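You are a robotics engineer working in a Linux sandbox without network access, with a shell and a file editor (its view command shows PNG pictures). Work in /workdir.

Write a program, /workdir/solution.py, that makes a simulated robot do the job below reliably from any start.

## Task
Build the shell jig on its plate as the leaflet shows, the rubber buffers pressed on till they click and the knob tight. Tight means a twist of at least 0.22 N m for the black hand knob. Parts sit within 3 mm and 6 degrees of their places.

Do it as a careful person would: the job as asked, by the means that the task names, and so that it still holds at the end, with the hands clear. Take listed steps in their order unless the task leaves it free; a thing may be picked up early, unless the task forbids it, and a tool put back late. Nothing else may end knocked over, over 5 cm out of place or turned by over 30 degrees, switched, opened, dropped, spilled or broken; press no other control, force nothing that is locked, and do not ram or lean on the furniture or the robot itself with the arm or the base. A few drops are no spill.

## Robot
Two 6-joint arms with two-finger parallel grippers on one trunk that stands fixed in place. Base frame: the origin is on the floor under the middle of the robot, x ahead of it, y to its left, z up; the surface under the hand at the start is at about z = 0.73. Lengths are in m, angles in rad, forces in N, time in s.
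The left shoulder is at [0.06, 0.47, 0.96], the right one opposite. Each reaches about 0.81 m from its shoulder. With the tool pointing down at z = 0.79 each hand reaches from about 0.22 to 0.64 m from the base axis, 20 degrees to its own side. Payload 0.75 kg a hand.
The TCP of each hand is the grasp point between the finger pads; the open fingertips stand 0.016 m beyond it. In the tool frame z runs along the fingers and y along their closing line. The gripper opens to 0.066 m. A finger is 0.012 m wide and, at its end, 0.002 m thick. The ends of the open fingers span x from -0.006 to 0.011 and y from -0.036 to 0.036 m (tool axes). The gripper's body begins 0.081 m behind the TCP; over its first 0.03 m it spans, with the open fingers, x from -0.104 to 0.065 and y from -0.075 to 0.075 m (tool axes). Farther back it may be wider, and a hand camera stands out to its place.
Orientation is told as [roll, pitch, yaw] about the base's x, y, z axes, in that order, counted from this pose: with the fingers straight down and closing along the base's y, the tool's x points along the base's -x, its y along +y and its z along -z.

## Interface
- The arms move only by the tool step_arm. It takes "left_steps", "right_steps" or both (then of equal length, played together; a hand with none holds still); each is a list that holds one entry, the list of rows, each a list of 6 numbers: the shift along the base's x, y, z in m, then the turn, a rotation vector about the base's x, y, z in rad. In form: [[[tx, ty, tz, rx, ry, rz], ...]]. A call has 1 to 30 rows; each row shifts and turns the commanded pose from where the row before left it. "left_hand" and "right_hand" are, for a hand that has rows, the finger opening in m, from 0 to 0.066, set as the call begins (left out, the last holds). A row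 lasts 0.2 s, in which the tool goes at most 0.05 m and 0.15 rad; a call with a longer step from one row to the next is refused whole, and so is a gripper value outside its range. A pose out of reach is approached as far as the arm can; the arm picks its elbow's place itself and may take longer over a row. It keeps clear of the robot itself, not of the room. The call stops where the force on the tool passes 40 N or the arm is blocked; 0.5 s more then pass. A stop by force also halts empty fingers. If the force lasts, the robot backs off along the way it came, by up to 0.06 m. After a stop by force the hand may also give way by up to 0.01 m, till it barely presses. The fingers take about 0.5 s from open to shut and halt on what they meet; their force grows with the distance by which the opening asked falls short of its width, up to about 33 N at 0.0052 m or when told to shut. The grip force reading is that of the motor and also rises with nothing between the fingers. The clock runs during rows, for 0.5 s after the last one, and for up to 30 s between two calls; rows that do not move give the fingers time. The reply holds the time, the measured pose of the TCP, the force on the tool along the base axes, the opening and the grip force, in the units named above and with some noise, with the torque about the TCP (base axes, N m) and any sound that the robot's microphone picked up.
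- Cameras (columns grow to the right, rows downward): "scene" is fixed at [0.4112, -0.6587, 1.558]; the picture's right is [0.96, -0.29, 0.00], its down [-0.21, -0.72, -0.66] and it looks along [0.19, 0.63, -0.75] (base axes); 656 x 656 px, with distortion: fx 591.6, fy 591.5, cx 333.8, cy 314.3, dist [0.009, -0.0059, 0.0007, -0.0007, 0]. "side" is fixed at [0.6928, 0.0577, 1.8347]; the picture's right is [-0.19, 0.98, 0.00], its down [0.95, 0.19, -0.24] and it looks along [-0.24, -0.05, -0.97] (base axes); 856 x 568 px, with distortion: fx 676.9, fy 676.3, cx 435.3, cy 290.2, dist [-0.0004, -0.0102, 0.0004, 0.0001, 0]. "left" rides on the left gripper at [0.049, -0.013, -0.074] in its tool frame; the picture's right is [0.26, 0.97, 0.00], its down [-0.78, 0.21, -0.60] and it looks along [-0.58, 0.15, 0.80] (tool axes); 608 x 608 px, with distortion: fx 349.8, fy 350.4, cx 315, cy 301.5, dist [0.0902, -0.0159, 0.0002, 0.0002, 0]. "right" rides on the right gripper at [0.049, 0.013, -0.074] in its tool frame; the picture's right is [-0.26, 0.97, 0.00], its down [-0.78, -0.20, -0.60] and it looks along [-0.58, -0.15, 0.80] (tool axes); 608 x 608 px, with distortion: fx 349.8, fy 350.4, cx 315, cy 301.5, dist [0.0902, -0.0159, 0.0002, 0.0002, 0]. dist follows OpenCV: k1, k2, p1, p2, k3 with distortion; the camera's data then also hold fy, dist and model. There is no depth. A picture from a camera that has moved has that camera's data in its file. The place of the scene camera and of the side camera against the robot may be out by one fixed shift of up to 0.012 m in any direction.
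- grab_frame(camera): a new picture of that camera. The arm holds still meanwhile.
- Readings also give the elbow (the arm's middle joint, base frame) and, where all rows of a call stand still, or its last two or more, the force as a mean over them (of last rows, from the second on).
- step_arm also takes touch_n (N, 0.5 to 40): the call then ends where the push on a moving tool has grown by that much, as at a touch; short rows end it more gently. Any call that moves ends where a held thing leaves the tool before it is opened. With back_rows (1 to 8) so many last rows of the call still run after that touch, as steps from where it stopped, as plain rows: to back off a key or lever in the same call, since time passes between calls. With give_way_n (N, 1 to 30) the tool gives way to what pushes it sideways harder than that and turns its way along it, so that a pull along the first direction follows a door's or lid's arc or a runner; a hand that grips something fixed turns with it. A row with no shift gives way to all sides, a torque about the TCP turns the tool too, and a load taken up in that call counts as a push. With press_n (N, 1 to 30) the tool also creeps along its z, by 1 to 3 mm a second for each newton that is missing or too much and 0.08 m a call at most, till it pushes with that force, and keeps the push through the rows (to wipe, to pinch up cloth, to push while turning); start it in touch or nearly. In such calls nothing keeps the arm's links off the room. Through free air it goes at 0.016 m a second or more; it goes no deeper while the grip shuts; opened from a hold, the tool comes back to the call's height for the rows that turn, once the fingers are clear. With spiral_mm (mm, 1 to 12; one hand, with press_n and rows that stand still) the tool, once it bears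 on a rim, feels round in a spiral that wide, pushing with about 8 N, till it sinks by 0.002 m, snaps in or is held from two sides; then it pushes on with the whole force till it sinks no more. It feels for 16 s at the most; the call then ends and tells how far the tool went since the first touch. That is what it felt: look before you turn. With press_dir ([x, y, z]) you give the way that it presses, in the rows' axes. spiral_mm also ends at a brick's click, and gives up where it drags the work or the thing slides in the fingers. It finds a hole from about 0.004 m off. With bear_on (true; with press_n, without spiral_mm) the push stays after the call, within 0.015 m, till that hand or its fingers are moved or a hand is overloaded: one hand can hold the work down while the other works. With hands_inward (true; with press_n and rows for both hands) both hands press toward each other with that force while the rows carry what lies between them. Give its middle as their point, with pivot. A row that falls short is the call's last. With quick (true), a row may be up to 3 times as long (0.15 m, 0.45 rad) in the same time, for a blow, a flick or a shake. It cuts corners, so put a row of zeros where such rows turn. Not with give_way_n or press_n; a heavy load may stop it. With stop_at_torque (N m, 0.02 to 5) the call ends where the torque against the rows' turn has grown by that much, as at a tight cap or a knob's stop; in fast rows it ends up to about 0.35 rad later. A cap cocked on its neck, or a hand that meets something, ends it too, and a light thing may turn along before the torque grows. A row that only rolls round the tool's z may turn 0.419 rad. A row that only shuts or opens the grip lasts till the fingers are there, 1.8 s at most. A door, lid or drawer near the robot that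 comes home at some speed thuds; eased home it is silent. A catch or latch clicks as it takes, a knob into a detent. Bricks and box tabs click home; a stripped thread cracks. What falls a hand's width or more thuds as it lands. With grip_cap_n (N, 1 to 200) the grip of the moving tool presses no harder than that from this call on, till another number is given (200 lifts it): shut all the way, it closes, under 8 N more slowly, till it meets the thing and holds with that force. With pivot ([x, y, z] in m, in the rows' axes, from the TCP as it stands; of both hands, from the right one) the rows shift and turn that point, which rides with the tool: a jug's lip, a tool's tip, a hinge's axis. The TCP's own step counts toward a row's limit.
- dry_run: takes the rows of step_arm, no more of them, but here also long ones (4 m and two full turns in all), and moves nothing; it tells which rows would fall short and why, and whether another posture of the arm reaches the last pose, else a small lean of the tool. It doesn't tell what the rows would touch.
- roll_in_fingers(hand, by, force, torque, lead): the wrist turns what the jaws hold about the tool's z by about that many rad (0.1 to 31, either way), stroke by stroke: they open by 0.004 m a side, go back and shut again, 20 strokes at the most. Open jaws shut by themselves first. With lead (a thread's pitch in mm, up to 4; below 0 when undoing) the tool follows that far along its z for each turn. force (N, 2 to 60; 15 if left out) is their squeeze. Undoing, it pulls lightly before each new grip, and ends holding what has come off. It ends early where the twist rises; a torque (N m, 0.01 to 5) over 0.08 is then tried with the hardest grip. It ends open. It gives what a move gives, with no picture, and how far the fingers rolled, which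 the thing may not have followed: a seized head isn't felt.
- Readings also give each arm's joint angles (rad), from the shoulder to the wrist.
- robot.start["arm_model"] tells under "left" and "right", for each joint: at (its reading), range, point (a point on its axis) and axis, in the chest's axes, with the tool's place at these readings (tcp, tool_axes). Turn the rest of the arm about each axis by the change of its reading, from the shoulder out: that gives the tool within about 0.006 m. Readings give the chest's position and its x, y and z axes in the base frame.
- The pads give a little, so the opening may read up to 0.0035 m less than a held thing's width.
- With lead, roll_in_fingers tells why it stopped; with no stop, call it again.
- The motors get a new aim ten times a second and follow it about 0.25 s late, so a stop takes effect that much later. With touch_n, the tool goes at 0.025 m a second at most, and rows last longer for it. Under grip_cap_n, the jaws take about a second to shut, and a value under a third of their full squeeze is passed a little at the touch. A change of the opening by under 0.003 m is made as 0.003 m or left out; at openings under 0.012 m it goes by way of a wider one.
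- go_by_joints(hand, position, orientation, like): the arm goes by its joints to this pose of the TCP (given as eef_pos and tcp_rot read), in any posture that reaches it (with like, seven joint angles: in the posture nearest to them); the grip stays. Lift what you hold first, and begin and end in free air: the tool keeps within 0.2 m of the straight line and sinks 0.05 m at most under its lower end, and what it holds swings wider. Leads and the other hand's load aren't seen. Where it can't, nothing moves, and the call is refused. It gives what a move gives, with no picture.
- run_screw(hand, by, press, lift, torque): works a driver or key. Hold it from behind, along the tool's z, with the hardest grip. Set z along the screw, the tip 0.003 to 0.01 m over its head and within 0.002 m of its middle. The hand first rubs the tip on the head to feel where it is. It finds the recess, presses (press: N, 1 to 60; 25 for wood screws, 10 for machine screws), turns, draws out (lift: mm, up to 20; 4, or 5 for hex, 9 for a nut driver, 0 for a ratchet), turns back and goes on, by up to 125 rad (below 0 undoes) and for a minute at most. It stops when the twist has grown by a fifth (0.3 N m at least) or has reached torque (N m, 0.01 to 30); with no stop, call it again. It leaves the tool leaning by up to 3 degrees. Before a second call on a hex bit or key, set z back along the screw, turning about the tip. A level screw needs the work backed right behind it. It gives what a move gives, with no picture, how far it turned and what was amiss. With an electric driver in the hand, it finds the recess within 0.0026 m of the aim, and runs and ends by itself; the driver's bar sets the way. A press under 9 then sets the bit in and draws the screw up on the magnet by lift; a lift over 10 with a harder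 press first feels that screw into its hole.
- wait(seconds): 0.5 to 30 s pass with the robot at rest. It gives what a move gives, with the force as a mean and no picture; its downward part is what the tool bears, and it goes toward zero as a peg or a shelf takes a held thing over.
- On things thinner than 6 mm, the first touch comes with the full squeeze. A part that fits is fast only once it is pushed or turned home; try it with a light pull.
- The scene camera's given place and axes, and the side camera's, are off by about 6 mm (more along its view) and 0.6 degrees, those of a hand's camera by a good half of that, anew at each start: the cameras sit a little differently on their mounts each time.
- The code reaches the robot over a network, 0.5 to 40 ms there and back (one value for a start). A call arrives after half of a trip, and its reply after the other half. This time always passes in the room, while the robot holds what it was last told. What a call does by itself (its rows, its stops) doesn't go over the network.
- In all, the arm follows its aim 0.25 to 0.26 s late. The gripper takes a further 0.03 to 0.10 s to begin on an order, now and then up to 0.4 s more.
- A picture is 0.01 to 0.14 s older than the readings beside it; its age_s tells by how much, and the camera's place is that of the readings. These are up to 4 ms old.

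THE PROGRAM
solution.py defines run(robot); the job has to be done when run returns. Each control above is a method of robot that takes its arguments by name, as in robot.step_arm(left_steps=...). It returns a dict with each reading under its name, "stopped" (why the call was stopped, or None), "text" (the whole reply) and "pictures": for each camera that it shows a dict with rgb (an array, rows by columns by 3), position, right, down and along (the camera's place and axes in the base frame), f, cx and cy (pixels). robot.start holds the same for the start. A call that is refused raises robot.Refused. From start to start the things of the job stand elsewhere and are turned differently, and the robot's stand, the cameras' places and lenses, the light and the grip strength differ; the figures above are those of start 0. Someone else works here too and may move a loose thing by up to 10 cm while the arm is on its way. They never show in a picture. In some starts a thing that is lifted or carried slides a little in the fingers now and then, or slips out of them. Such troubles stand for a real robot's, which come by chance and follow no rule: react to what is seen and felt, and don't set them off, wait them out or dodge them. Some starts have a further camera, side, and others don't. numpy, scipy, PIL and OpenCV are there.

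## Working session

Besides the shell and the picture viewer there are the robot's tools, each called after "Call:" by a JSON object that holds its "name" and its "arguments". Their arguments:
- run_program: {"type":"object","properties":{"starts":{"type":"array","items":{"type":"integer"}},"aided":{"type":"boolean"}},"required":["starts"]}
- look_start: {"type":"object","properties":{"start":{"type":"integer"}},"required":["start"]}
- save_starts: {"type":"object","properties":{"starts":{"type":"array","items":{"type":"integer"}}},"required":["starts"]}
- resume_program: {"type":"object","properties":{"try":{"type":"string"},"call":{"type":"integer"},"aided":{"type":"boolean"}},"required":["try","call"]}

Start 0 reads:
time_s: 0.0
left_eef_pos: [0.3395, 0.0953, 0.9829]
left_tcp_rot: [0.014, 0.009, -0.003]
left_contact_force: [0.1, 0.8, 0.1]
left_moment: [-0.02, 0.01, 0.0]
left_finger_gap: 0.066
left_gripper_force: 0.2
left_joint angles: [0.93, 0.401, 0.0, 1.269, 0.0, 1.487, 0.927]
left_elbow: [0.1631, 0.3321, 1.213]
right_eef_pos: [0.307, -0.174, 1.0723]
right_tcp_rot: [-0.01, 0.008, 0.003]
right_contact_force: [0.0, 0.5, -0.1]
right_moment: [0.02, 0.01, 0.0]
right_finger_gap: 0.066
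right_gripper_force: 0.0
right_joint angles: [0.876, 0.099, 0.0, 1.407, 0.0, 1.651, 0.871]
right_elbow: [0.117, -0.402, 1.2529]
chest position: [0.0001, 0.0001, 0.9599]
chest axes: [[1.0, 0.0004, 0.0], [-0.0004, 1.0, 0.0], [0.0, 0.0, 1.0]]
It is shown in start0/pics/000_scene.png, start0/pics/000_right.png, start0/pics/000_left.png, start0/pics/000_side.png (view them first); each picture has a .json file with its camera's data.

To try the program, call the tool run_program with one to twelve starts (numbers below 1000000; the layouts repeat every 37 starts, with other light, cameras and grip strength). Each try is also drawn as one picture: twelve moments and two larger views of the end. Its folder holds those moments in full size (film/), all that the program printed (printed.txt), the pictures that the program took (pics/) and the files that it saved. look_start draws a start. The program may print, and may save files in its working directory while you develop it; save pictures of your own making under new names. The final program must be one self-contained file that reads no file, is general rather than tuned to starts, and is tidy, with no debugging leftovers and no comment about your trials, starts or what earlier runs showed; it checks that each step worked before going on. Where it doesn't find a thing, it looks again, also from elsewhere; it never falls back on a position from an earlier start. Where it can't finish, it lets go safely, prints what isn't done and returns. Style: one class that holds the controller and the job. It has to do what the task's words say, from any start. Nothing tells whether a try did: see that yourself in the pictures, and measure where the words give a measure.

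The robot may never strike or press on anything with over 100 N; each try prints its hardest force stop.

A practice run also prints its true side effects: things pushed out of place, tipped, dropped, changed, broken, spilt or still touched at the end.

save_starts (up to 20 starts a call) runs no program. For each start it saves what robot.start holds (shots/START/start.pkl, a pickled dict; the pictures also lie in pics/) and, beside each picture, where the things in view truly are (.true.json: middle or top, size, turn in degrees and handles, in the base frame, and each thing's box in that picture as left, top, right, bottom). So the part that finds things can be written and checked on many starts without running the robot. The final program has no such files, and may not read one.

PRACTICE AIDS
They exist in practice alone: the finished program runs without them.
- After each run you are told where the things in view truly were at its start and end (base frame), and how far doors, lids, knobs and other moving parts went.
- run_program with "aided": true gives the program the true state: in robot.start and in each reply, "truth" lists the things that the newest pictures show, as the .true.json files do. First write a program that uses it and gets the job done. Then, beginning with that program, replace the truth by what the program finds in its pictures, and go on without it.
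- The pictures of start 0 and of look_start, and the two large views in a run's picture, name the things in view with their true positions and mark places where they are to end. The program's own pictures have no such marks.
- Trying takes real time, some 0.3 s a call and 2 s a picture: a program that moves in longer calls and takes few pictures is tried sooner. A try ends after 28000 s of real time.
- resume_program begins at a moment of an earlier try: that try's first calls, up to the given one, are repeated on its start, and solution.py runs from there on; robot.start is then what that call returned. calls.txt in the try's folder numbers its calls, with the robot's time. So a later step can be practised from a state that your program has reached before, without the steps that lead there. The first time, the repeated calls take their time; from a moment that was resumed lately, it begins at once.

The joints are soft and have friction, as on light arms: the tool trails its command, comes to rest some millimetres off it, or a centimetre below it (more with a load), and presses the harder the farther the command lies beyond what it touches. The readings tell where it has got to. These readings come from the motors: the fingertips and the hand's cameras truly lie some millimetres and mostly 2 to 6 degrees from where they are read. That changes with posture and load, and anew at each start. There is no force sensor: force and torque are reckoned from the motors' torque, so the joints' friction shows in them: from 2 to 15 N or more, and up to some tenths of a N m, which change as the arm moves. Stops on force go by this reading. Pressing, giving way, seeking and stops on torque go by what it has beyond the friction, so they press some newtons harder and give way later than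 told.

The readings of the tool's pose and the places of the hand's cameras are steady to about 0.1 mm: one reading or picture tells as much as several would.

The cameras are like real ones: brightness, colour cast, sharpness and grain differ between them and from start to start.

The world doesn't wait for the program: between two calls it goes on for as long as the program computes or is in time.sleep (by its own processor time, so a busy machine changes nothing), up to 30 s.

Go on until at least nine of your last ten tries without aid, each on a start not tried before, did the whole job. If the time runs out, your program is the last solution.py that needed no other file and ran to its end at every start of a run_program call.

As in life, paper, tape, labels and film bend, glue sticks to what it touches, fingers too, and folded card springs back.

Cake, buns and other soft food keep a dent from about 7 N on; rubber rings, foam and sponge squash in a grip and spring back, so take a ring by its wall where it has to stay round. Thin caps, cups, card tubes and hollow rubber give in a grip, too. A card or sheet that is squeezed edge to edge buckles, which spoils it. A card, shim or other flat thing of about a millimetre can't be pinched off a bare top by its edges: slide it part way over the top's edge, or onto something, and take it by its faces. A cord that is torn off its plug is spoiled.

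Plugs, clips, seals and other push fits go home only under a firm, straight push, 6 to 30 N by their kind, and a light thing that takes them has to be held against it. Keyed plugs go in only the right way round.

```bash
cd /workdir; ls -laR . | head -50; cat start0/pics/*.json; nproc; free -g; python3 -c "import cv2, scipy, numpy; print(cv2.__version__, scipy.__version__, numpy.__version__)"
```

```text
.:
total 16
drwxr-xr-x  4 agent agent 4096 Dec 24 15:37 .
drwxr-xr-x 22 root  root  4096 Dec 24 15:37 ..
drwxr-xr-x  2 agent agent 4096 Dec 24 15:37 pics
drwxr-xr-x  3 agent agent 4096 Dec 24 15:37 start0

./pics:
total 8
drwxr-xr-x 2 agent agent 4096 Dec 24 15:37 .
drwxr-xr-x 4 agent agent 4096 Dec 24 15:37 ..

./start0:
total 12
drwxr-xr-x 3 agent agent 4096 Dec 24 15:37 .
drwxr-xr-x 4 agent agent 4096 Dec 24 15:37 ..
drwxr-xr-x 2 agent agent 4096 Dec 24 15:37 pics

./start0/pics:
total 2088
drwxr-xr-x 2 agent agent   4096 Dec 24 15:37 .
drwxr-xr-x 3 agent agent   4096 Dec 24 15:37 ..
-rw-r--r-- 1 agent agent    275 Jan  1  1970 000_left.json
-rw-r--r-- 1 agent agent 472392 Jan  1  1970 000_left.png
-rw-r--r-- 1 agent agent    278 Jan  1  1970 000_right.json
-rw-r--r-- 1 agent agent 446369 Jan  1  1970 000_right.png
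-rw-r--r-- 1 agent agent    275 Jan  1  1970 000_scene.json
-rw-r--r-- 1 agent agent 553852 Jan  1  1970 000_scene.png
-rw-r--r-- 1 agent agent    275 Jan  1  1970 000_side.json
-rw-r--r-- 1 agent agent 634419 Jan  1  1970 000_side.png
{"position": [0.291, 0.0819, 1.0572], "right": [-0.2542, 0.9671, 0.0159], "down": [0.7819, 0.1958, 0.5919], "along": [0.5693, 0.1628, -0.8058], "f": 349.8, "cx": 315.0, "cy": 301.5, "fy": 350.4, "dist": [0.0902, -0.0159, 0.0002, 0.0002, 0], "model": "radial", "age_s": 0.027}{"position": [0.2593, -0.1601, 1.1465], "right": [0.2505, 0.968, -0.0122], "down": [0.7822, -0.1949, 0.5916], "along": [0.5704, -0.1578, -0.8061], "f": 349.8, "cx": 315.0, "cy": 301.5, "fy": 350.4, "dist": [0.0902, -0.0159, 0.0002, 0.0002, 0], "model": "radial", "age_s": 0.054}{"position": [0.4112, -0.6587, 1.558], "right": [0.9581, -0.2865, 0.0], "down": [-0.2145, -0.7176, -0.6626], "along": [0.1898, 0.6349, -0.749], "f": 591.6, "cx": 333.8, "cy": 314.3, "fy": 591.5, "dist": [0.009, -0.0059, 0.0007, -0.0007, 0], "model": "radial", "age_s": 0.088}{"position": [0.6928, 0.0577, 1.8347], "right": [-0.1911, 0.9816, 0.0], "down": [0.952, 0.1853, -0.2435], "along": [-0.239, -0.0465, -0.9699], "f": 676.9, "cx": 435.3, "cy": 290.2, "fy": 676.3, "dist": [-0.0004, -0.0102, 0.0004, 0.0001, 0], "model": "radial", "age_s": 0.098}2
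               total        used        free      shared  buff/cache   available
Mem:               3           0           3           0           0           3
Swap:              0           0           0
4.12.0 1.16.1 2.3.5
```

View /workdir/start0/pics/000_scene.png

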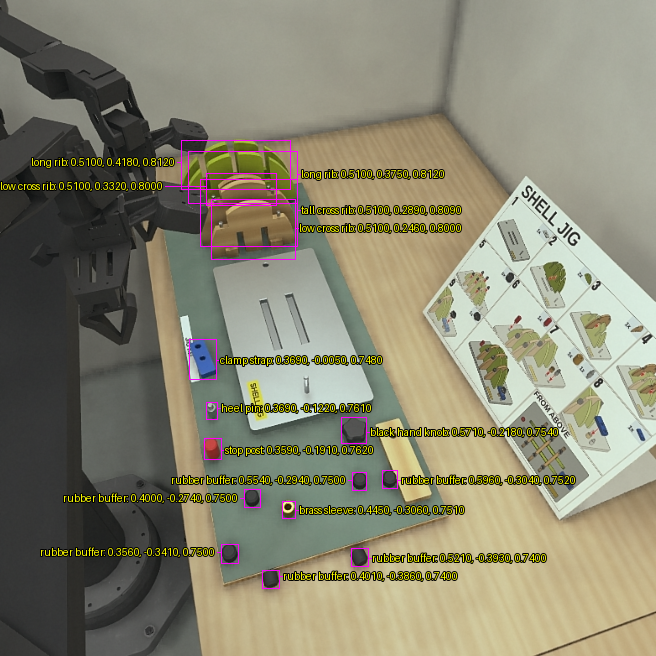

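View /workdir/start0/pics/000_side.png

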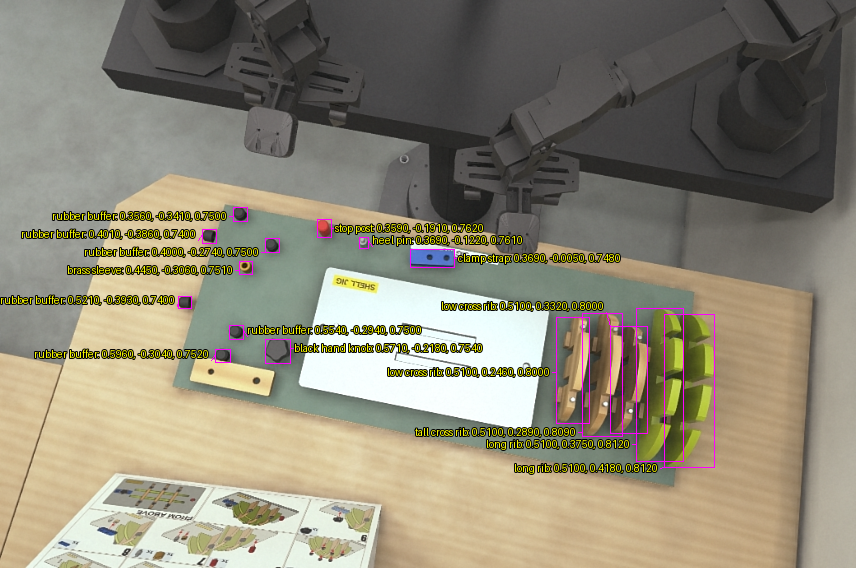

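View /workdir/start0/pics/000_left.png

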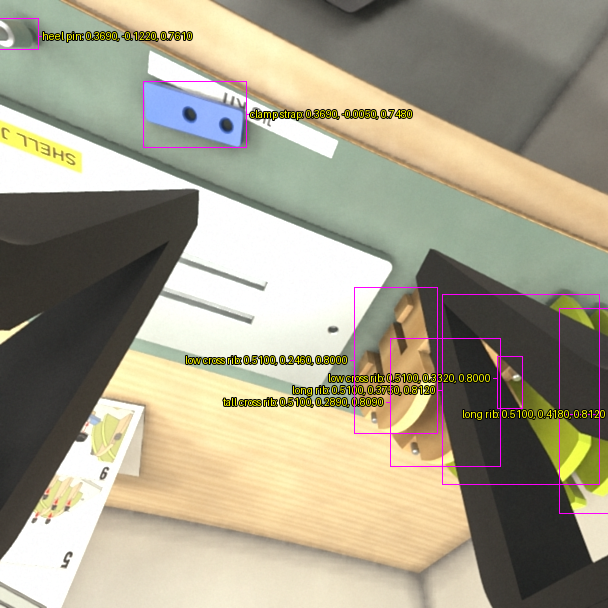

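View /workdir/start0/pics/000_right.png

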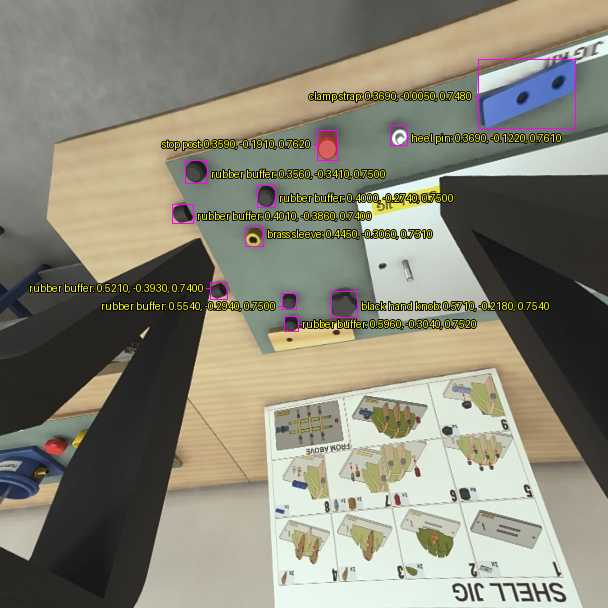

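Call:
{"name": "save_starts", "arguments": {"starts": [0,1,2,3,4,5,6,7,8,9,10,11,12,13,14,15,16,17,18,19]}}

```text
shots/0: start.pkl, pics/000_scene.true.json, pics/000_right.true.json, pics/000_left.true.json, pics/000_side.true.json
shots/1: start.pkl, pics/000_scene.true.json, pics/000_right.true.json, pics/000_left.true.json, pics/000_side.true.json
shots/2: start.pkl, pics/000_scene.true.json, pics/000_right.true.json, pics/000_left.true.json, pics/000_side.true.json
shots/3: start.pkl, pics/000_scene.true.json, pics/000_right.true.json, pics/000_left.true.json, pics/000_side.true.json
shots/4: start.pkl, pics/000_scene.true.json, pics/000_right.true.json, pics/000_left.true.json, pics/000_side.true.json
shots/5: start.pkl, pics/000_scene.true.json, pics/000_right.true.json, pics/000_left.true.json, pics/000_side.true.json
shots/6: start.pkl, pics/000_scene.true.json, pics/000_right.true.json, pics/000_left.true.json, pics/000_side.true.json
shots/7: start.pkl, pics/000_scene.true.json, pics/000_right.true.json, pics/000_left.true.json, pics/000_side.true.json
shots/8: start.pkl, pics/000_scene.true.json, pics/000_right.true.json, pics/000_left.true.json, pics/000_side.true.json
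shots/9: start.pkl, pics/000_scene.true.json, pics/000_right.true.json, pics/000_left.true.json, pics/000_side.true.json
shots/10: start.pkl, pics/000_scene.true.json, pics/000_right.true.json, pics/000_left.true.json, pics/000_side.true.json
shots/11: start.pkl, pics/000_scene.true.json, pics/000_right.true.json, pics/000_left.true.json, pics/000_side.true.json
shots/12: start.pkl, pics/000_scene.true.json, pics/000_right.true.json, pics/000_left.true.json, pics/000_side.true.json
shots/13: start.pkl, pics/000_scene.true.json, pics/000_right.true.json, pics/000_left.true.json, pics/000_side.true.json
shots/14: start.pkl, pics/000_scene.true.json, pics/000_right.true.json, pics/000_left.true.json, pics/000_side.true.json
shots/15: start.pkl, pics/000_scene.true.json, pics/000_right.true.json, pics/000_left.true.json, pics/000_side.true.json
shots/16: start.pkl, pics/000_scene.true.json, pics/000_right.true.json, pics/000_left.true.json, pics/000_side.true.json
shots/17: start.pkl, pics/000_scene.true.json, pics/000_right.true.json, pics/000_left.true.json, pics/000_side.true.json
shots/18: start.pkl, pics/000_scene.true.json, pics/000_right.true.json, pics/000_left.true.json, pics/000_side.true.json
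shots/19: start.pkl, pics/000_scene.true.json, pics/000_right.true.json, pics/000_left.true.json, pics/000_side.true.json
```

Call:
{"name": "look_start", "arguments": {"start": 1}}

```text
time_s: 0.0
left_eef_pos: [0.2804, 0.0683, 1.0662]
left_tcp_rot: [0.014, 0.007, -0.005]
left_contact_force: [0.3, -0.5, 0.2]
left_moment: [0.06, 0.03, 0.02]
left_finger_gap: 0.066
left_gripper_force: 0.0
left_joint angles: [1.068, 0.375, 0.0, 1.031, 0.0, 1.751, 1.063]
left_elbow: [0.1402, 0.3251, 1.2171]
right_eef_pos: [0.4542, -0.2998, 0.9925]
right_tcp_rot: [-0.005, 0.012, 0.004]
right_contact_force: [0.3, 0.4, 0.0]
right_moment: [0.0, 0.01, 0.0]
right_finger_gap: 0.066
right_gripper_force: 0.1
right_joint angles: [0.408, 0.262, 0.0, 1.45, 0.0, 1.443, 0.403]
right_elbow: [0.1839, -0.416, 1.2341]
chest position: [0.0, -0.0001, 0.9602]
chest axes: [[1.0, 0.0, 0.0], [0.0, 1.0, 0.0], [0.0, 0.0, 1.0]]
pictures: runs/002_start1/pics/000_scene.png, runs/002_start1/pics/000_right.png, runs/002_start1/pics/000_left.png, runs/002_start1/pics/000_side.png
```

```bash
cd /workdir; ls -R shots/0 shots/1 runs; cat shots/0/pics/000_scene.true.json; echo; python3 -c "
import pickle
d=pickle.load(open('shots/0/start.pkl','rb'))
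for k,v in d.items():
    if k=='pictures':
        for c,p in v.items():
            print(c,{a:(b if a!='rgb' else b.shape) for a,b in p.items()})
    else: print(k,':',v)
"
```

```text
runs:
002_start1

runs/002_start1:
pics

runs/002_start1/pics:
000_left.json
000_left.png
000_right.json
000_right.png
000_scene.json
000_scene.png
000_side.json
000_side.png

shots/0:
pics
start.pkl

shots/0/pics:
000_left.json
000_left.png
000_left.true.json
000_right.json
000_right.png
000_right.true.json
000_scene.json
000_scene.png
000_scene.true.json
000_side.json
000_side.png
000_side.true.json

shots/1:
pics
start.pkl

shots/1/pics:
000_left.json
000_left.png
000_left.true.json
000_right.json
000_right.png
000_right.true.json
000_scene.json
000_scene.png
000_scene.true.json
000_side.json
000_side.png
000_side.true.json
{"time_s": 0.0, "things": [{"name": "long rib", "centre": [0.51, 0.418, 0.812], "size": [0.242, 0.012, 0.141], "yaw": 0.0, "tilt": 0, "foot_top_z": [0.742, 0.883], "box": [181, 140, 290, 189]}, {"name": "long rib", "centre": [0.51, 0.375, 0.812], "size": [0.242, 0.012, 0.141], "yaw": 0.0, "tilt": 0, "foot_top_z": [0.742, 0.883], "box": [188, 151, 297, 203]}, {"name": "low cross rib", "centre": [0.51, 0.332, 0.8], "size": [0.17, 0.012, 0.117], "yaw": 0.0, "tilt": 0, "foot_top_z": [0.742, 0.859], "box": [206, 173, 276, 205]}, {"name": "tall cross rib", "centre": [0.51, 0.289, 0.809], "size": [0.196, 0.012, 0.135], "yaw": 0.0, "tilt": 0, "foot_top_z": [0.742, 0.877], "box": [200, 179, 297, 246]}, {"name": "low cross rib", "centre": [0.51, 0.246, 0.8], "size": [0.17, 0.012, 0.117], "yaw": 0.0, "tilt": 0, "foot_top_z": [0.742, 0.859], "box": [211, 199, 295, 259]}, {"name": "stop post", "centre": [0.359, -0.191, 0.762], "size": [0.02, 0.02, 0.04], "yaw": -9.0, "tilt":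 0, "foot_top_z": [0.742, 0.782], "box": [204, 438, 221, 459]}, {"name": "heel pin", "centre": [0.369, -0.122, 0.761], "size": [0.014, 0.014, 0.038], "yaw": -128.0, "tilt": 0, "foot_top_z": [0.742, 0.78], "box": [206, 402, 217, 419]}, {"name": "brass sleeve", "centre": [0.445, -0.306, 0.751], "size": [0.018, 0.018, 0.018], "yaw": 33.0, "tilt": 0, "foot_top_z": [0.742, 0.76], "box": [282, 501, 295, 518]}, {"name": "clamp strap", "centre": [0.369, -0.005, 0.748], "size": [0.073, 0.026, 0.012], "yaw": 98.0, "tilt": 0, "foot_top_z": [0.742, 0.754], "box": [189, 339, 216, 379]}, {"name": "rubber buffer", "centre": [0.521, -0.393, 0.74], "size": [0.02, 0.02, 0.017], "yaw": 179.0, "tilt": 86, "foot_top_z": [0.726, 0.753], "box": [351, 548, 368, 566]}, {"name": "rubber buffer", "centre": [0.356, -0.341, 0.75], "size": [0.02, 0.02, 0.017], "yaw": -5.0, "tilt": 0, "foot_top_z": [0.742, 0.759], "box": [221, 544, 238, 563]}, {"name": "rubber buffer", "centre": [0.401, -0.386, 0.74], "size": [0.02, 0.02, 0.017], "yaw": 180.0, "tilt": 90, "foot_top_z": [0.726, 0.754], "box": [262, 570, 279, 588]}, {"name": "rubber buffer", "centre": [0.554, -0.294, 0.75], "size": [0.02, 0.02, 0.017], "yaw": 164.0, "tilt": 0, "foot_top_z": [0.742, 0.759], "box": [352, 472, 366, 490]}, {"name": "rubber buffer", "centre": [0.4, -0.274, 0.75], "size": [0.02, 0.02, 0.017], "yaw": 18.0, "tilt": 0, "foot_top_z": [0.742, 0.759], "box": [244, 489, 260, 507]}, {"name": "rubber buffer", "centre": [0.596, -0.304, 0.752], "size": [0.02, 0.02, 0.017], "yaw": -67.0, "tilt": 1, "foot_top_z": [0.743, 0.761], "box": [382, 470, 397, 488]}, {"name": "black hand knob", "centre": [0.571, -0.218, 0.754], "size": [0.038, 0.036, 0.024], "yaw": 136.0, "tilt": 0, "foot_top_z": [0.742, 0.766], "box": [341, 417, 366, 443]}]}
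stopped : None
text : time_s: 0.0
left_eef_pos: [0.3395, 0.0953, 0.9829]
left_tcp_rot: [0.014, 0.009, -0.003]
left_contact_force: [0.1, 0.8, 0.1]
left_moment: [-0.02, 0.01, 0.0]
left_finger_gap: 0.066
left_gripper_force: 0.2
left_joint angles: [0.93, 0.401, 0.0, 1.269, 0.0, 1.487, 0.927]
left_elbow: [0.1631, 0.3321, 1.213]
right_eef_pos: [0.307, -0.174, 1.0723]
right_tcp_rot: [-0.01, 0.008, 0.003]
right_contact_force: [0.0, 0.5, -0.1]
right_moment: [0.02, 0.01, 0.0]
right_finger_gap: 0.066
right_gripper_force: 0.0
right_joint angles: [0.876, 0.099, 0.0, 1.407, 0.0, 1.651, 0.871]
right_elbow: [0.117, -0.402, 1.2529]
chest position: [0.0001, 0.0001, 0.9599]
chest axes: [[1.0, 0.0004, 0.0], [-0.0004, 1.0, 0.0], [0.0, 0.0, 1.0]]
time_s : 0.0
left_eef_pos : [0.3395, 0.0953, 0.9829]
left_tcp_rot : [0.014, 0.009, -0.003]
left_contact_force : [0.1, 0.8, 0.1]
left_moment : [-0.02, 0.01, 0.0]
left_finger_gap : 0.066
left_gripper_force : 0.2
left_joint angles : [0.93, 0.401, 0.0, 1.269, 0.0, 1.487, 0.927]
left_elbow : [0.1631, 0.3321, 1.213]
right_eef_pos : [0.307, -0.174, 1.0723]
right_tcp_rot : [-0.01, 0.008, 0.003]
right_contact_force : [0.0, 0.5, -0.1]
right_moment : [0.02, 0.01, 0.0]
right_finger_gap : 0.066
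right_gripper_force : 0.0
right_joint angles : [0.876, 0.099, 0.0, 1.407, 0.0, 1.651, 0.871]
right_elbow : [0.117, -0.402, 1.2529]
chest position : [0.0001, 0.0001, 0.9599]
chest axes : [[1.0, 0.0004, 0.0], [-0.0004, 1.0, 0.0], [0.0, 0.0, 1.0]]
scene {'position': array([ 0.4112, -0.6587,  1.558 ]), 'right': array([ 0.9581, -0.2865,  0.    ]), 'down': array([-0.2145, -0.7176, -0.6626]), 'along': array([ 0.1898,  0.6349, -0.749 ]), 'f': 591.6, 'cx': 333.8, 'cy': 314.3, 'fy': 591.5, 'dist': array([ 0.009 , -0.0059,  0.0007, -0.0007,  0.    ]), 'model': 'radial', 'age_s': 0.088, 'rgb': (656, 656, 3)}
right {'position': array([ 0.2593, -0.1601,  1.1465]), 'right': array([ 0.2505,  0.968 , -0.0122]), 'down': array([ 0.7822, -0.1949,  0.5916]), 'along': array([ 0.5704, -0.1578, -0.8061]), 'f': 349.8, 'cx': 315.0, 'cy': 301.5, 'fy': 350.4, 'dist': array([ 0.0902, -0.0159,  0.0002,  0.0002,  0.    ]), 'model': 'radial', 'age_s': 0.054, 'rgb': (608, 608, 3)}
left {'position': array([0.291 , 0.0819, 1.0572]), 'right': array([-0.2542,  0.9671,  0.0159]), 'down': array([0.7819, 0.1958, 0.5919]), 'along': array([ 0.5693,  0.1628, -0.8058]), 'f': 349.8, 'cx': 315.0, 'cy': 301.5, 'fy': 350.4, 'dist': array([ 0.0902, -0.0159,  0.0002,  0.0002,  0.    ]), 'model': 'radial', 'age_s': 0.027, 'rgb': (608, 608, 3)}
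side {'position': array([0.6928, 0.0577, 1.8347]), 'right': array([-0.1911,  0.9816,  0.    ]), 'down': array([ 0.952 ,  0.1853, -0.2435]), 'along': array([-0.239 , -0.0465, -0.9699]), 'f': 676.9, 'cx': 435.3, 'cy': 290.2, 'fy': 676.3, 'dist': array([-0.0004, -0.0102,  0.0004,  0.0001,  0.    ]), 'model': 'radial', 'age_s': 0.098, 'rgb': (568, 856, 3)}
arm_model : {'left': {'at': [0.93009, 0.4023, 0.00017, 1.26885, 0.00035, 1.4872, 0.92625], 'range': [[-3.05433, 3.05433], [-1.81514, 1.22173], [0.0, 0.0], [0.03491, 3.10669], [-3.05433, 3.05433], [-1.8326, 2.19911], [-3.05433, 3.05433]], 'point': [[0.06, 0.47, -0.048], [0.06, 0.47, 0.0], [0.06, 0.47, 0.0], [0.1629, 0.3319, 0.2527], [0.2819, 0.1724, 0.2327], [0.3414, 0.0926, 0.2227], [0.3403, 0.094, 0.118]], 'axis': [[0.0, 0.0, -1.0], [0.8017, 0.5977, 0.0], [0.0, 0.0, 0.0], [0.8017, 0.5977, 0.0], [-0.5947, 0.7977, 0.1001], [0.8017, 0.5977, -0.0003], [0.0102, -0.0131, 0.9999]], 'slides': [False, False, False, False, False, False, False], 'tcp': [0.3394, 0.0952, 0.023], 'tool_axes': [[-1.0, 0.0031, 0.0094], [0.0032, 0.9999, 0.0131], [-0.0094, 0.0131, -0.9999]]}, 'right': {'at': [0.87528, 0.09913, 0.0, 1.40674, 0.00035, 1.65038, 0.87057], 'range': [[-3.05433, 3.05433], [-1.81514, 1.22173], [0.0, 0.0], [0.03491, 3.10669], [-3.05433, 3.05433], [-1.8326, 2.19911], [-3.05433, 3.05433]], 'point': [[0.06, -0.47, -0.0481], [0.06, -0.47, 0.0], [0.06, -0.47, 0.0], [0.117, -0.4017, 0.2926], [0.2449, -0.2485, 0.3056], [0.3088, -0.1719, 0.3121], [0.3078, -0.173, 0.2073]], 'axis': [[0.0, 0.0, 1.0], [-0.7677, 0.6408, 0.0], [0.0, 0.0, 0.0], [-0.7677, 0.6408, 0.0], [0.6394, 0.7661, 0.0648], [-0.7678, 0.6407, 0.0004], [-0.0098, -0.0111, -0.9999]], 'slides': [False, False, False, False, False, False, False], 'tcp': [0.307, -0.1741, 0.1123], 'tool_axes':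 [[-1.0, -0.0039, 0.009], [-0.004, 0.9999, -0.0111], [-0.009, -0.0111, -0.9999]]}}
```

View /workdir/runs/002_start1/pics/000_scene.png

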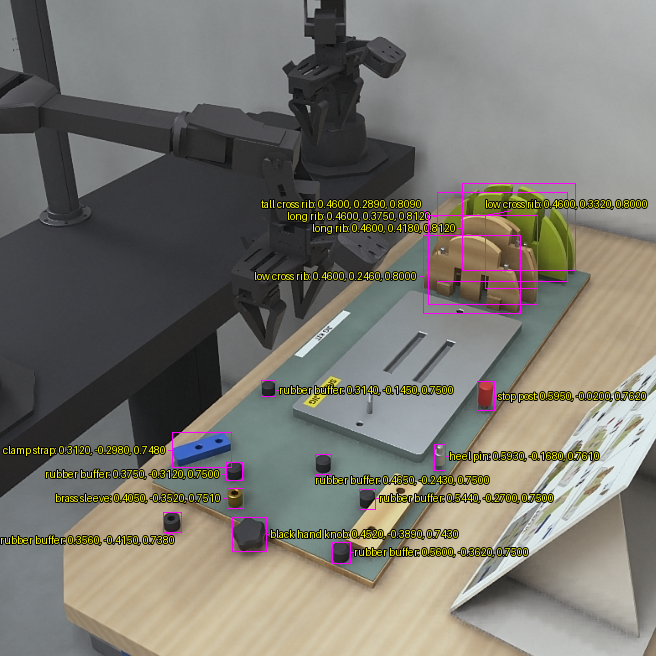

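```bash
cd /workdir; mkdir -p v; cat > lib0.py <<'E'
import pickle, json, glob, numpy as np, cv2
def load(s): return pickle.load(open(f'/workdir/shots/{s}/start.pkl','rb'))
def truth(s):
    out=[]
    for f in sorted(glob.glob(f'/workdir/shots/{s}/pics/*.true.json')):
        for t in json.load(open(f))['things']:
            if not any(o['name']==t['name'] and np.allclose(o['centre'],t['centre'],atol=0.002) for o in out): out.append(t)
    return out
def save(n,rgb): cv2.imwrite(f'/workdir/v/{n}.png',cv2.cvtColor(np.ascontiguousarray(rgb),cv2.COLOR_RGB2BGR))
def tile(ims,nc,sz=None):
    if sz: ims=[cv2.resize(i,sz,interpolation=cv2.INTER_AREA) for i in ims]
    while len(ims)%nc: ims.append(np.zeros_like(ims[0]))
    return np.vstack([np.hstack(ims[i:i+nc]) for i in range(0,len(ims),nc)])
E
python3 -c "
from lib0 import *
ims=[load(s)['pictures']['scene']['rgb'] for s in range(20)]
print([i.shape for i in ims])
save('sc_a',tile(ims[:12],4,(480,480)))
save('sc_b',tile(ims[12:],4,(480,480)))
for s in range(20):
    d=load(s); print(s,list(d['pictures']),d['pictures']['scene']['position'],d['pictures']['scene']['f'],d['pictures']['left']['f'],d['pictures']['left']['rgb'].shape,d['chest position'], d['left_eef_pos'])
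"
```

```text
[(656, 656, 3), (656, 656, 3), (656, 656, 3), (656, 656, 3), (656, 656, 3), (656, 656, 3), (656, 656, 3), (656, 656, 3), (656, 656, 3), (656, 656, 3), (656, 656, 3), (656, 656, 3), (656, 656, 3), (656, 656, 3), (656, 656, 3), (656, 656, 3), (656, 656, 3), (656, 656, 3), (656, 656, 3), (656, 656, 3)]
0 ['scene', 'right', 'left', 'side'] [ 0.4112 -0.6587  1.558 ] 591.6 349.8 (608, 608, 3) [0.0001, 0.0001, 0.9599] [0.3395, 0.0953, 0.9829]
1 ['scene', 'right', 'left', 'side'] [ 0.9205 -0.994   1.536 ] 903.1 349.8 (608, 608, 3) [0.0, -0.0001, 0.9602] [0.2804, 0.0683, 1.0662]
2 ['scene', 'right', 'left', 'side'] [ 0.9456 -0.0932  2.1313] 854.3 349.8 (608, 608, 3) [0.0001, -0.0, 0.9601] [0.3796, 0.1717, 0.9851]
3 ['scene', 'right', 'left', 'side'] [ 0.4409 -0.7813  1.3444] 626.8 349.8 (608, 608, 3) [-0.0001, 0.0, 0.96] [0.344, 0.076, 1.016]
4 ['scene', 'right', 'left', 'side'] [-0.4369 -1.0652  1.8519] 903.1 349.8 (608, 608, 3) [0.0, -0.0001, 0.96] [0.3119, 0.1664, 1.075]
5 ['scene', 'right', 'left', 'side'] [ 0.5118 -0.6787  1.515 ] 612.0 349.8 (608, 608, 3) [0.0002, -0.0002, 0.96] [0.3269, 0.1321, 1.0226]
6 ['scene', 'right', 'left', 'side'] [ 0.0677 -0.8053  1.8144] 818.9 349.8 (608, 608, 3) [-0.0001, 0.0, 0.9603] [0.3862, 0.1569, 0.9539]
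7 ['scene', 'right', 'left', 'side'] [ 0.147  -0.7342  1.3877] 660.3 349.8 (608, 608, 3) [-0.0002, 0.0001, 0.96] [0.344, 0.0761, 1.0015]
8 ['scene', 'right', 'left', 'side'] [ 0.2376 -1.1315  1.598 ] 877.5 349.8 (608, 608, 3) [-0.0002, -0.0, 0.9601] [0.42, 0.2387, 0.9759]
9 ['scene', 'right', 'left', 'side'] [ 0.5796 -0.7307  1.494 ] 583.6 349.8 (608, 608, 3) [0.0, 0.0, 0.9601] [0.276, 0.086, 1.0727]
10 ['scene', 'right', 'left', 'side'] [ 0.2561 -0.9745  1.727 ] 862.1 349.8 (608, 608, 3) [-0.0, -0.0001, 0.9601] [0.2805, 0.0667, 1.0573]
11 ['scene', 'right', 'left', 'side'] [ 0.6042 -0.9986  1.6537] 875.5 349.8 (608, 608, 3) [-0.0001, 0.0, 0.9601] [0.4014, 0.1837, 0.9798]
12 ['scene', 'right', 'left', 'side'] [ 0.3495 -0.7294  1.5033] 634.1 349.8 (608, 608, 3) [-0.0001, -0.0, 0.96] [0.3383, 0.1008, 0.9931]
13 ['scene', 'right', 'left', 'side'] [ 0.259  -0.7594  1.3501] 619.0 349.8 (608, 608, 3) [-0.0002, -0.0001, 0.9599] [0.3921, 0.1401, 0.9534]
14 ['scene', 'right', 'left', 'side'] [ 0.2449 -0.4498  1.6254] 610.0 349.8 (608, 608, 3) [0.0, -0.0001, 0.9601] [0.3568, 0.217, 1.0592]
15 ['scene', 'right', 'left', 'side'] [ 0.2012 -0.771   1.9607] 843.1 349.8 (608, 608, 3) [0.0001, -0.0001, 0.96] [0.3319, 0.1196, 1.0097]
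16 ['scene', 'right', 'left', 'side'] [ 0.3876 -0.6705  1.5234] 568.0 349.8 (608, 608, 3) [0.0002, 0.0002, 0.9599] [0.3355, 0.1095, 1.0465]
17 ['scene', 'right', 'left', 'side'] [ 0.385  -0.9535  1.6201] 867.3 349.8 (608, 608, 3) [0.0002, 0.0001, 0.96] [0.319, 0.152, 1.0214]
18 ['scene', 'right', 'left', 'side'] [ 0.8345 -0.4541  1.6368] 570.7 349.8 (608, 608, 3) [-0.0001, 0.0001, 0.96] [0.3296, 0.1252, 1.0094]
19 ['scene', 'right', 'left', 'side'] [ 0.5341 -0.6071  1.4621] 619.4 349.8 (608, 608, 3) [-0.0001, -0.0002, 0.96] [0.4148, 0.2723, 1.0477]
```

View /workdir/v/sc_a.png

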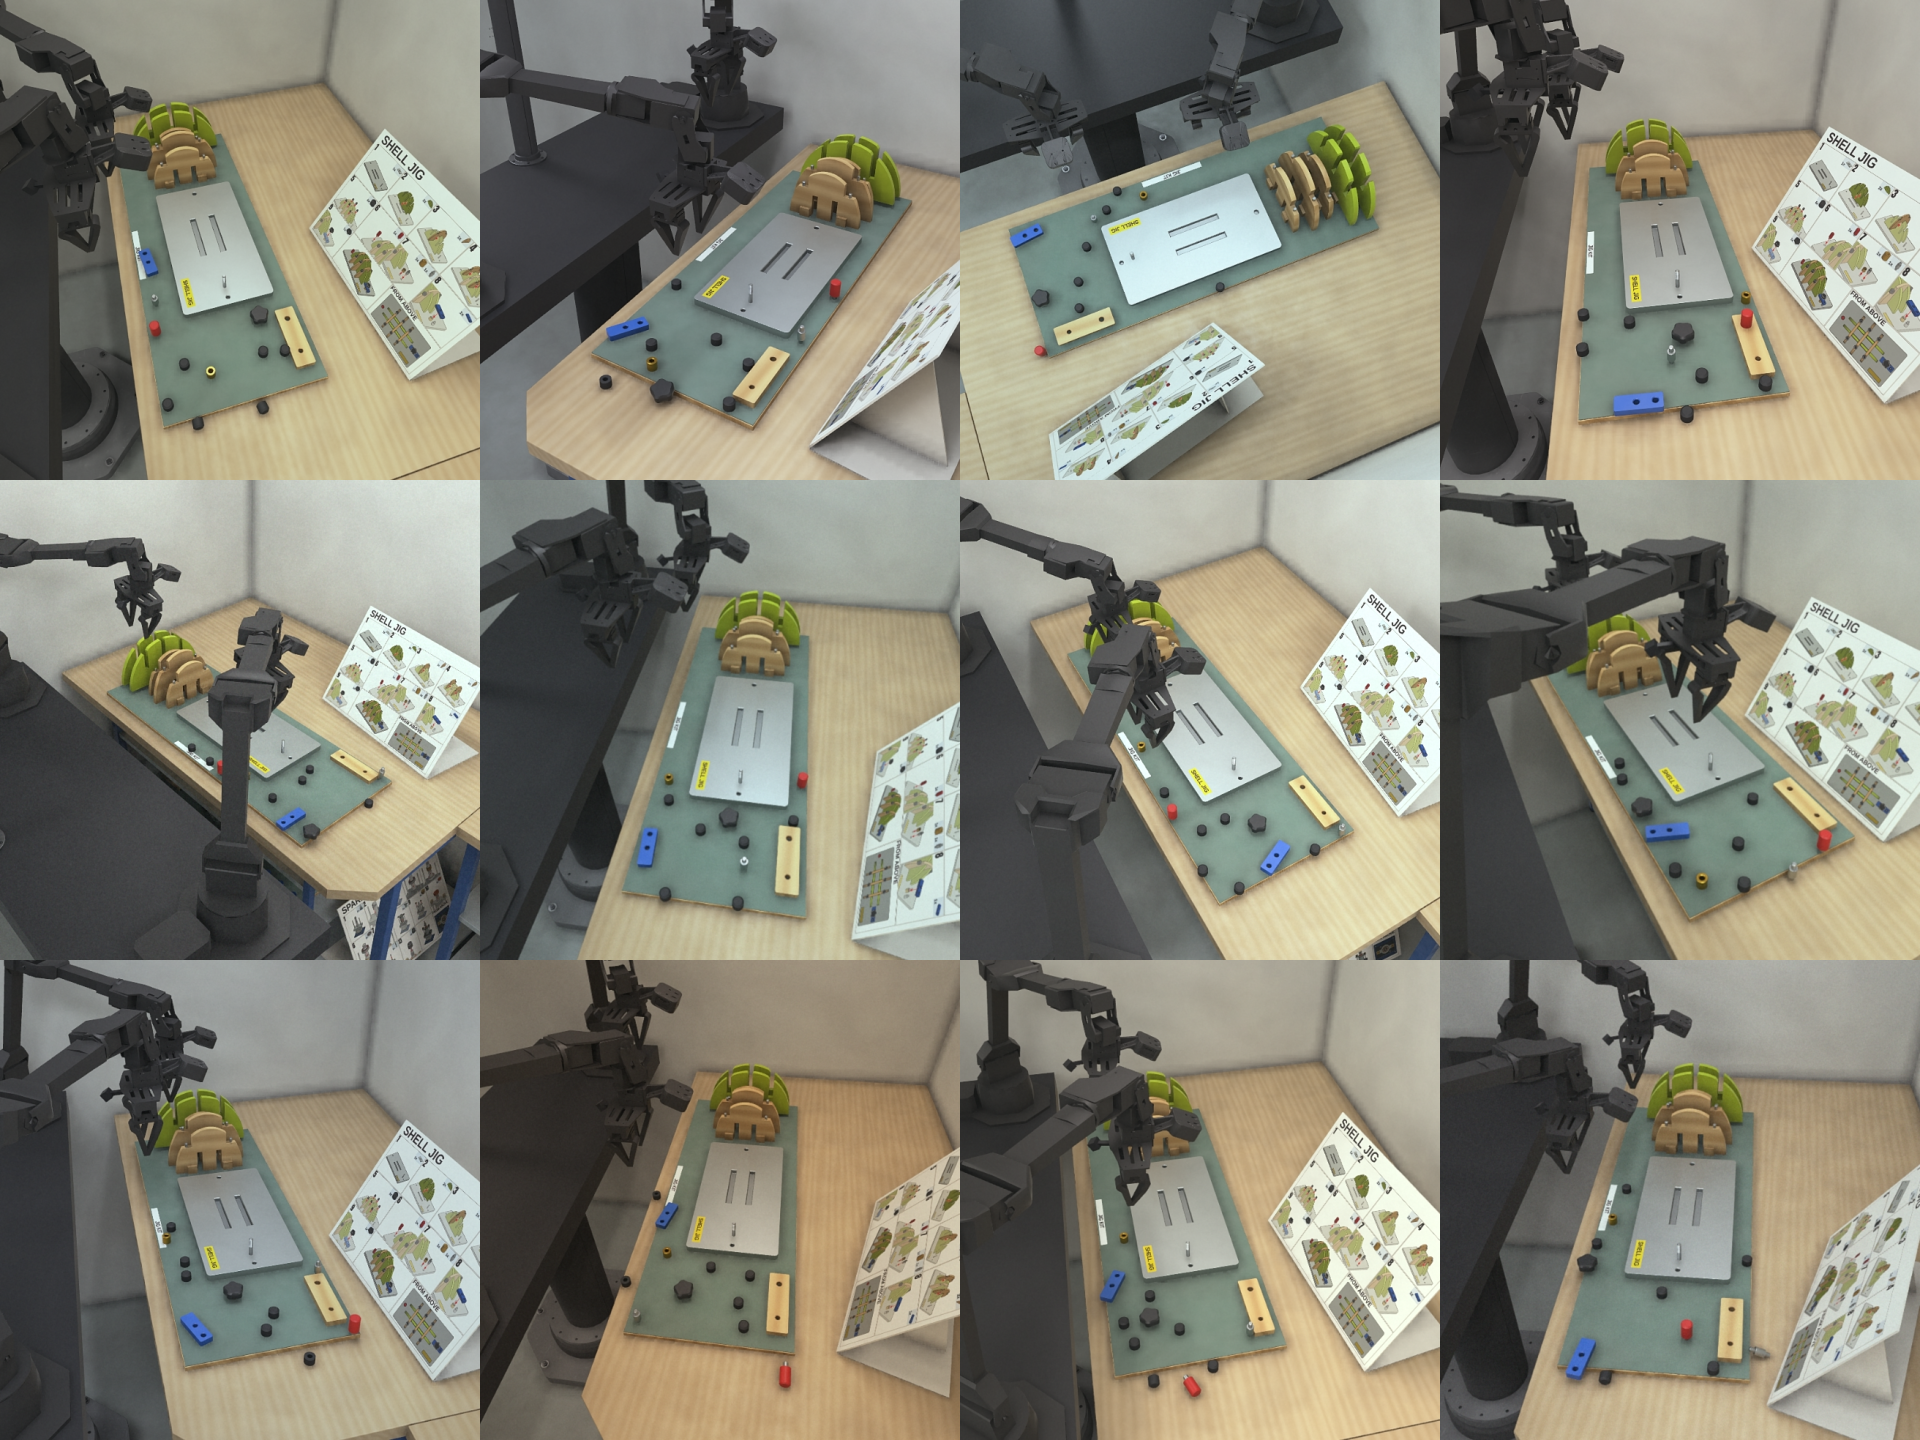

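Call:
{"name": "save_starts", "arguments": {"starts": [20,21,22,23,24,25,26,27,28,29,30,31,32,33,34,35,36,37,38,39]}}

```text
shots/20: start.pkl, pics/000_scene.true.json, pics/000_right.true.json, pics/000_left.true.json, pics/000_side.true.json
shots/21: start.pkl, pics/000_scene.true.json, pics/000_right.true.json, pics/000_left.true.json, pics/000_side.true.json
shots/22: start.pkl, pics/000_scene.true.json, pics/000_right.true.json, pics/000_left.true.json, pics/000_side.true.json
shots/23: start.pkl, pics/000_scene.true.json, pics/000_right.true.json, pics/000_left.true.json, pics/000_side.true.json
shots/24: start.pkl, pics/000_scene.true.json, pics/000_right.true.json, pics/000_left.true.json, pics/000_side.true.json
shots/25: start.pkl, pics/000_scene.true.json, pics/000_right.true.json, pics/000_left.true.json, pics/000_side.true.json
shots/26: start.pkl, pics/000_scene.true.json, pics/000_right.true.json, pics/000_left.true.json, pics/000_side.true.json
shots/27: start.pkl, pics/000_scene.true.json, pics/000_right.true.json, pics/000_left.true.json, pics/000_side.true.json
shots/28: start.pkl, pics/000_scene.true.json, pics/000_right.true.json, pics/000_left.true.json, pics/000_side.true.json
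shots/29: start.pkl, pics/000_scene.true.json, pics/000_right.true.json, pics/000_left.true.json, pics/000_side.true.json
shots/30: start.pkl, pics/000_scene.true.json, pics/000_right.true.json, pics/000_left.true.json, pics/000_side.true.json
shots/31: start.pkl, pics/000_scene.true.json, pics/000_right.true.json, pics/000_left.true.json, pics/000_side.true.json
shots/32: start.pkl, pics/000_scene.true.json, pics/000_right.true.json, pics/000_left.true.json, pics/000_side.true.json
shots/33: start.pkl, pics/000_scene.true.json, pics/000_right.true.json, pics/000_left.true.json, pics/000_side.true.json
shots/34: start.pkl, pics/000_scene.true.json, pics/000_right.true.json, pics/000_left.true.json, pics/000_side.true.json
shots/35: start.pkl, pics/000_scene.true.json, pics/000_right.true.json, pics/000_left.true.json, pics/000_side.true.json
shots/36: start.pkl, pics/000_scene.true.json, pics/000_right.true.json, pics/000_left.true.json, pics/000_side.true.json
shots/37: start.pkl, pics/000_scene.true.json, pics/000_right.true.json, pics/000_left.true.json, pics/000_side.true.json
shots/38: start.pkl, pics/000_scene.true.json, pics/000_right.true.json, pics/000_left.true.json, pics/000_side.true.json
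shots/39: start.pkl, pics/000_scene.true.json, pics/000_right.true.json, pics/000_left.true.json, pics/000_side.true.json
```

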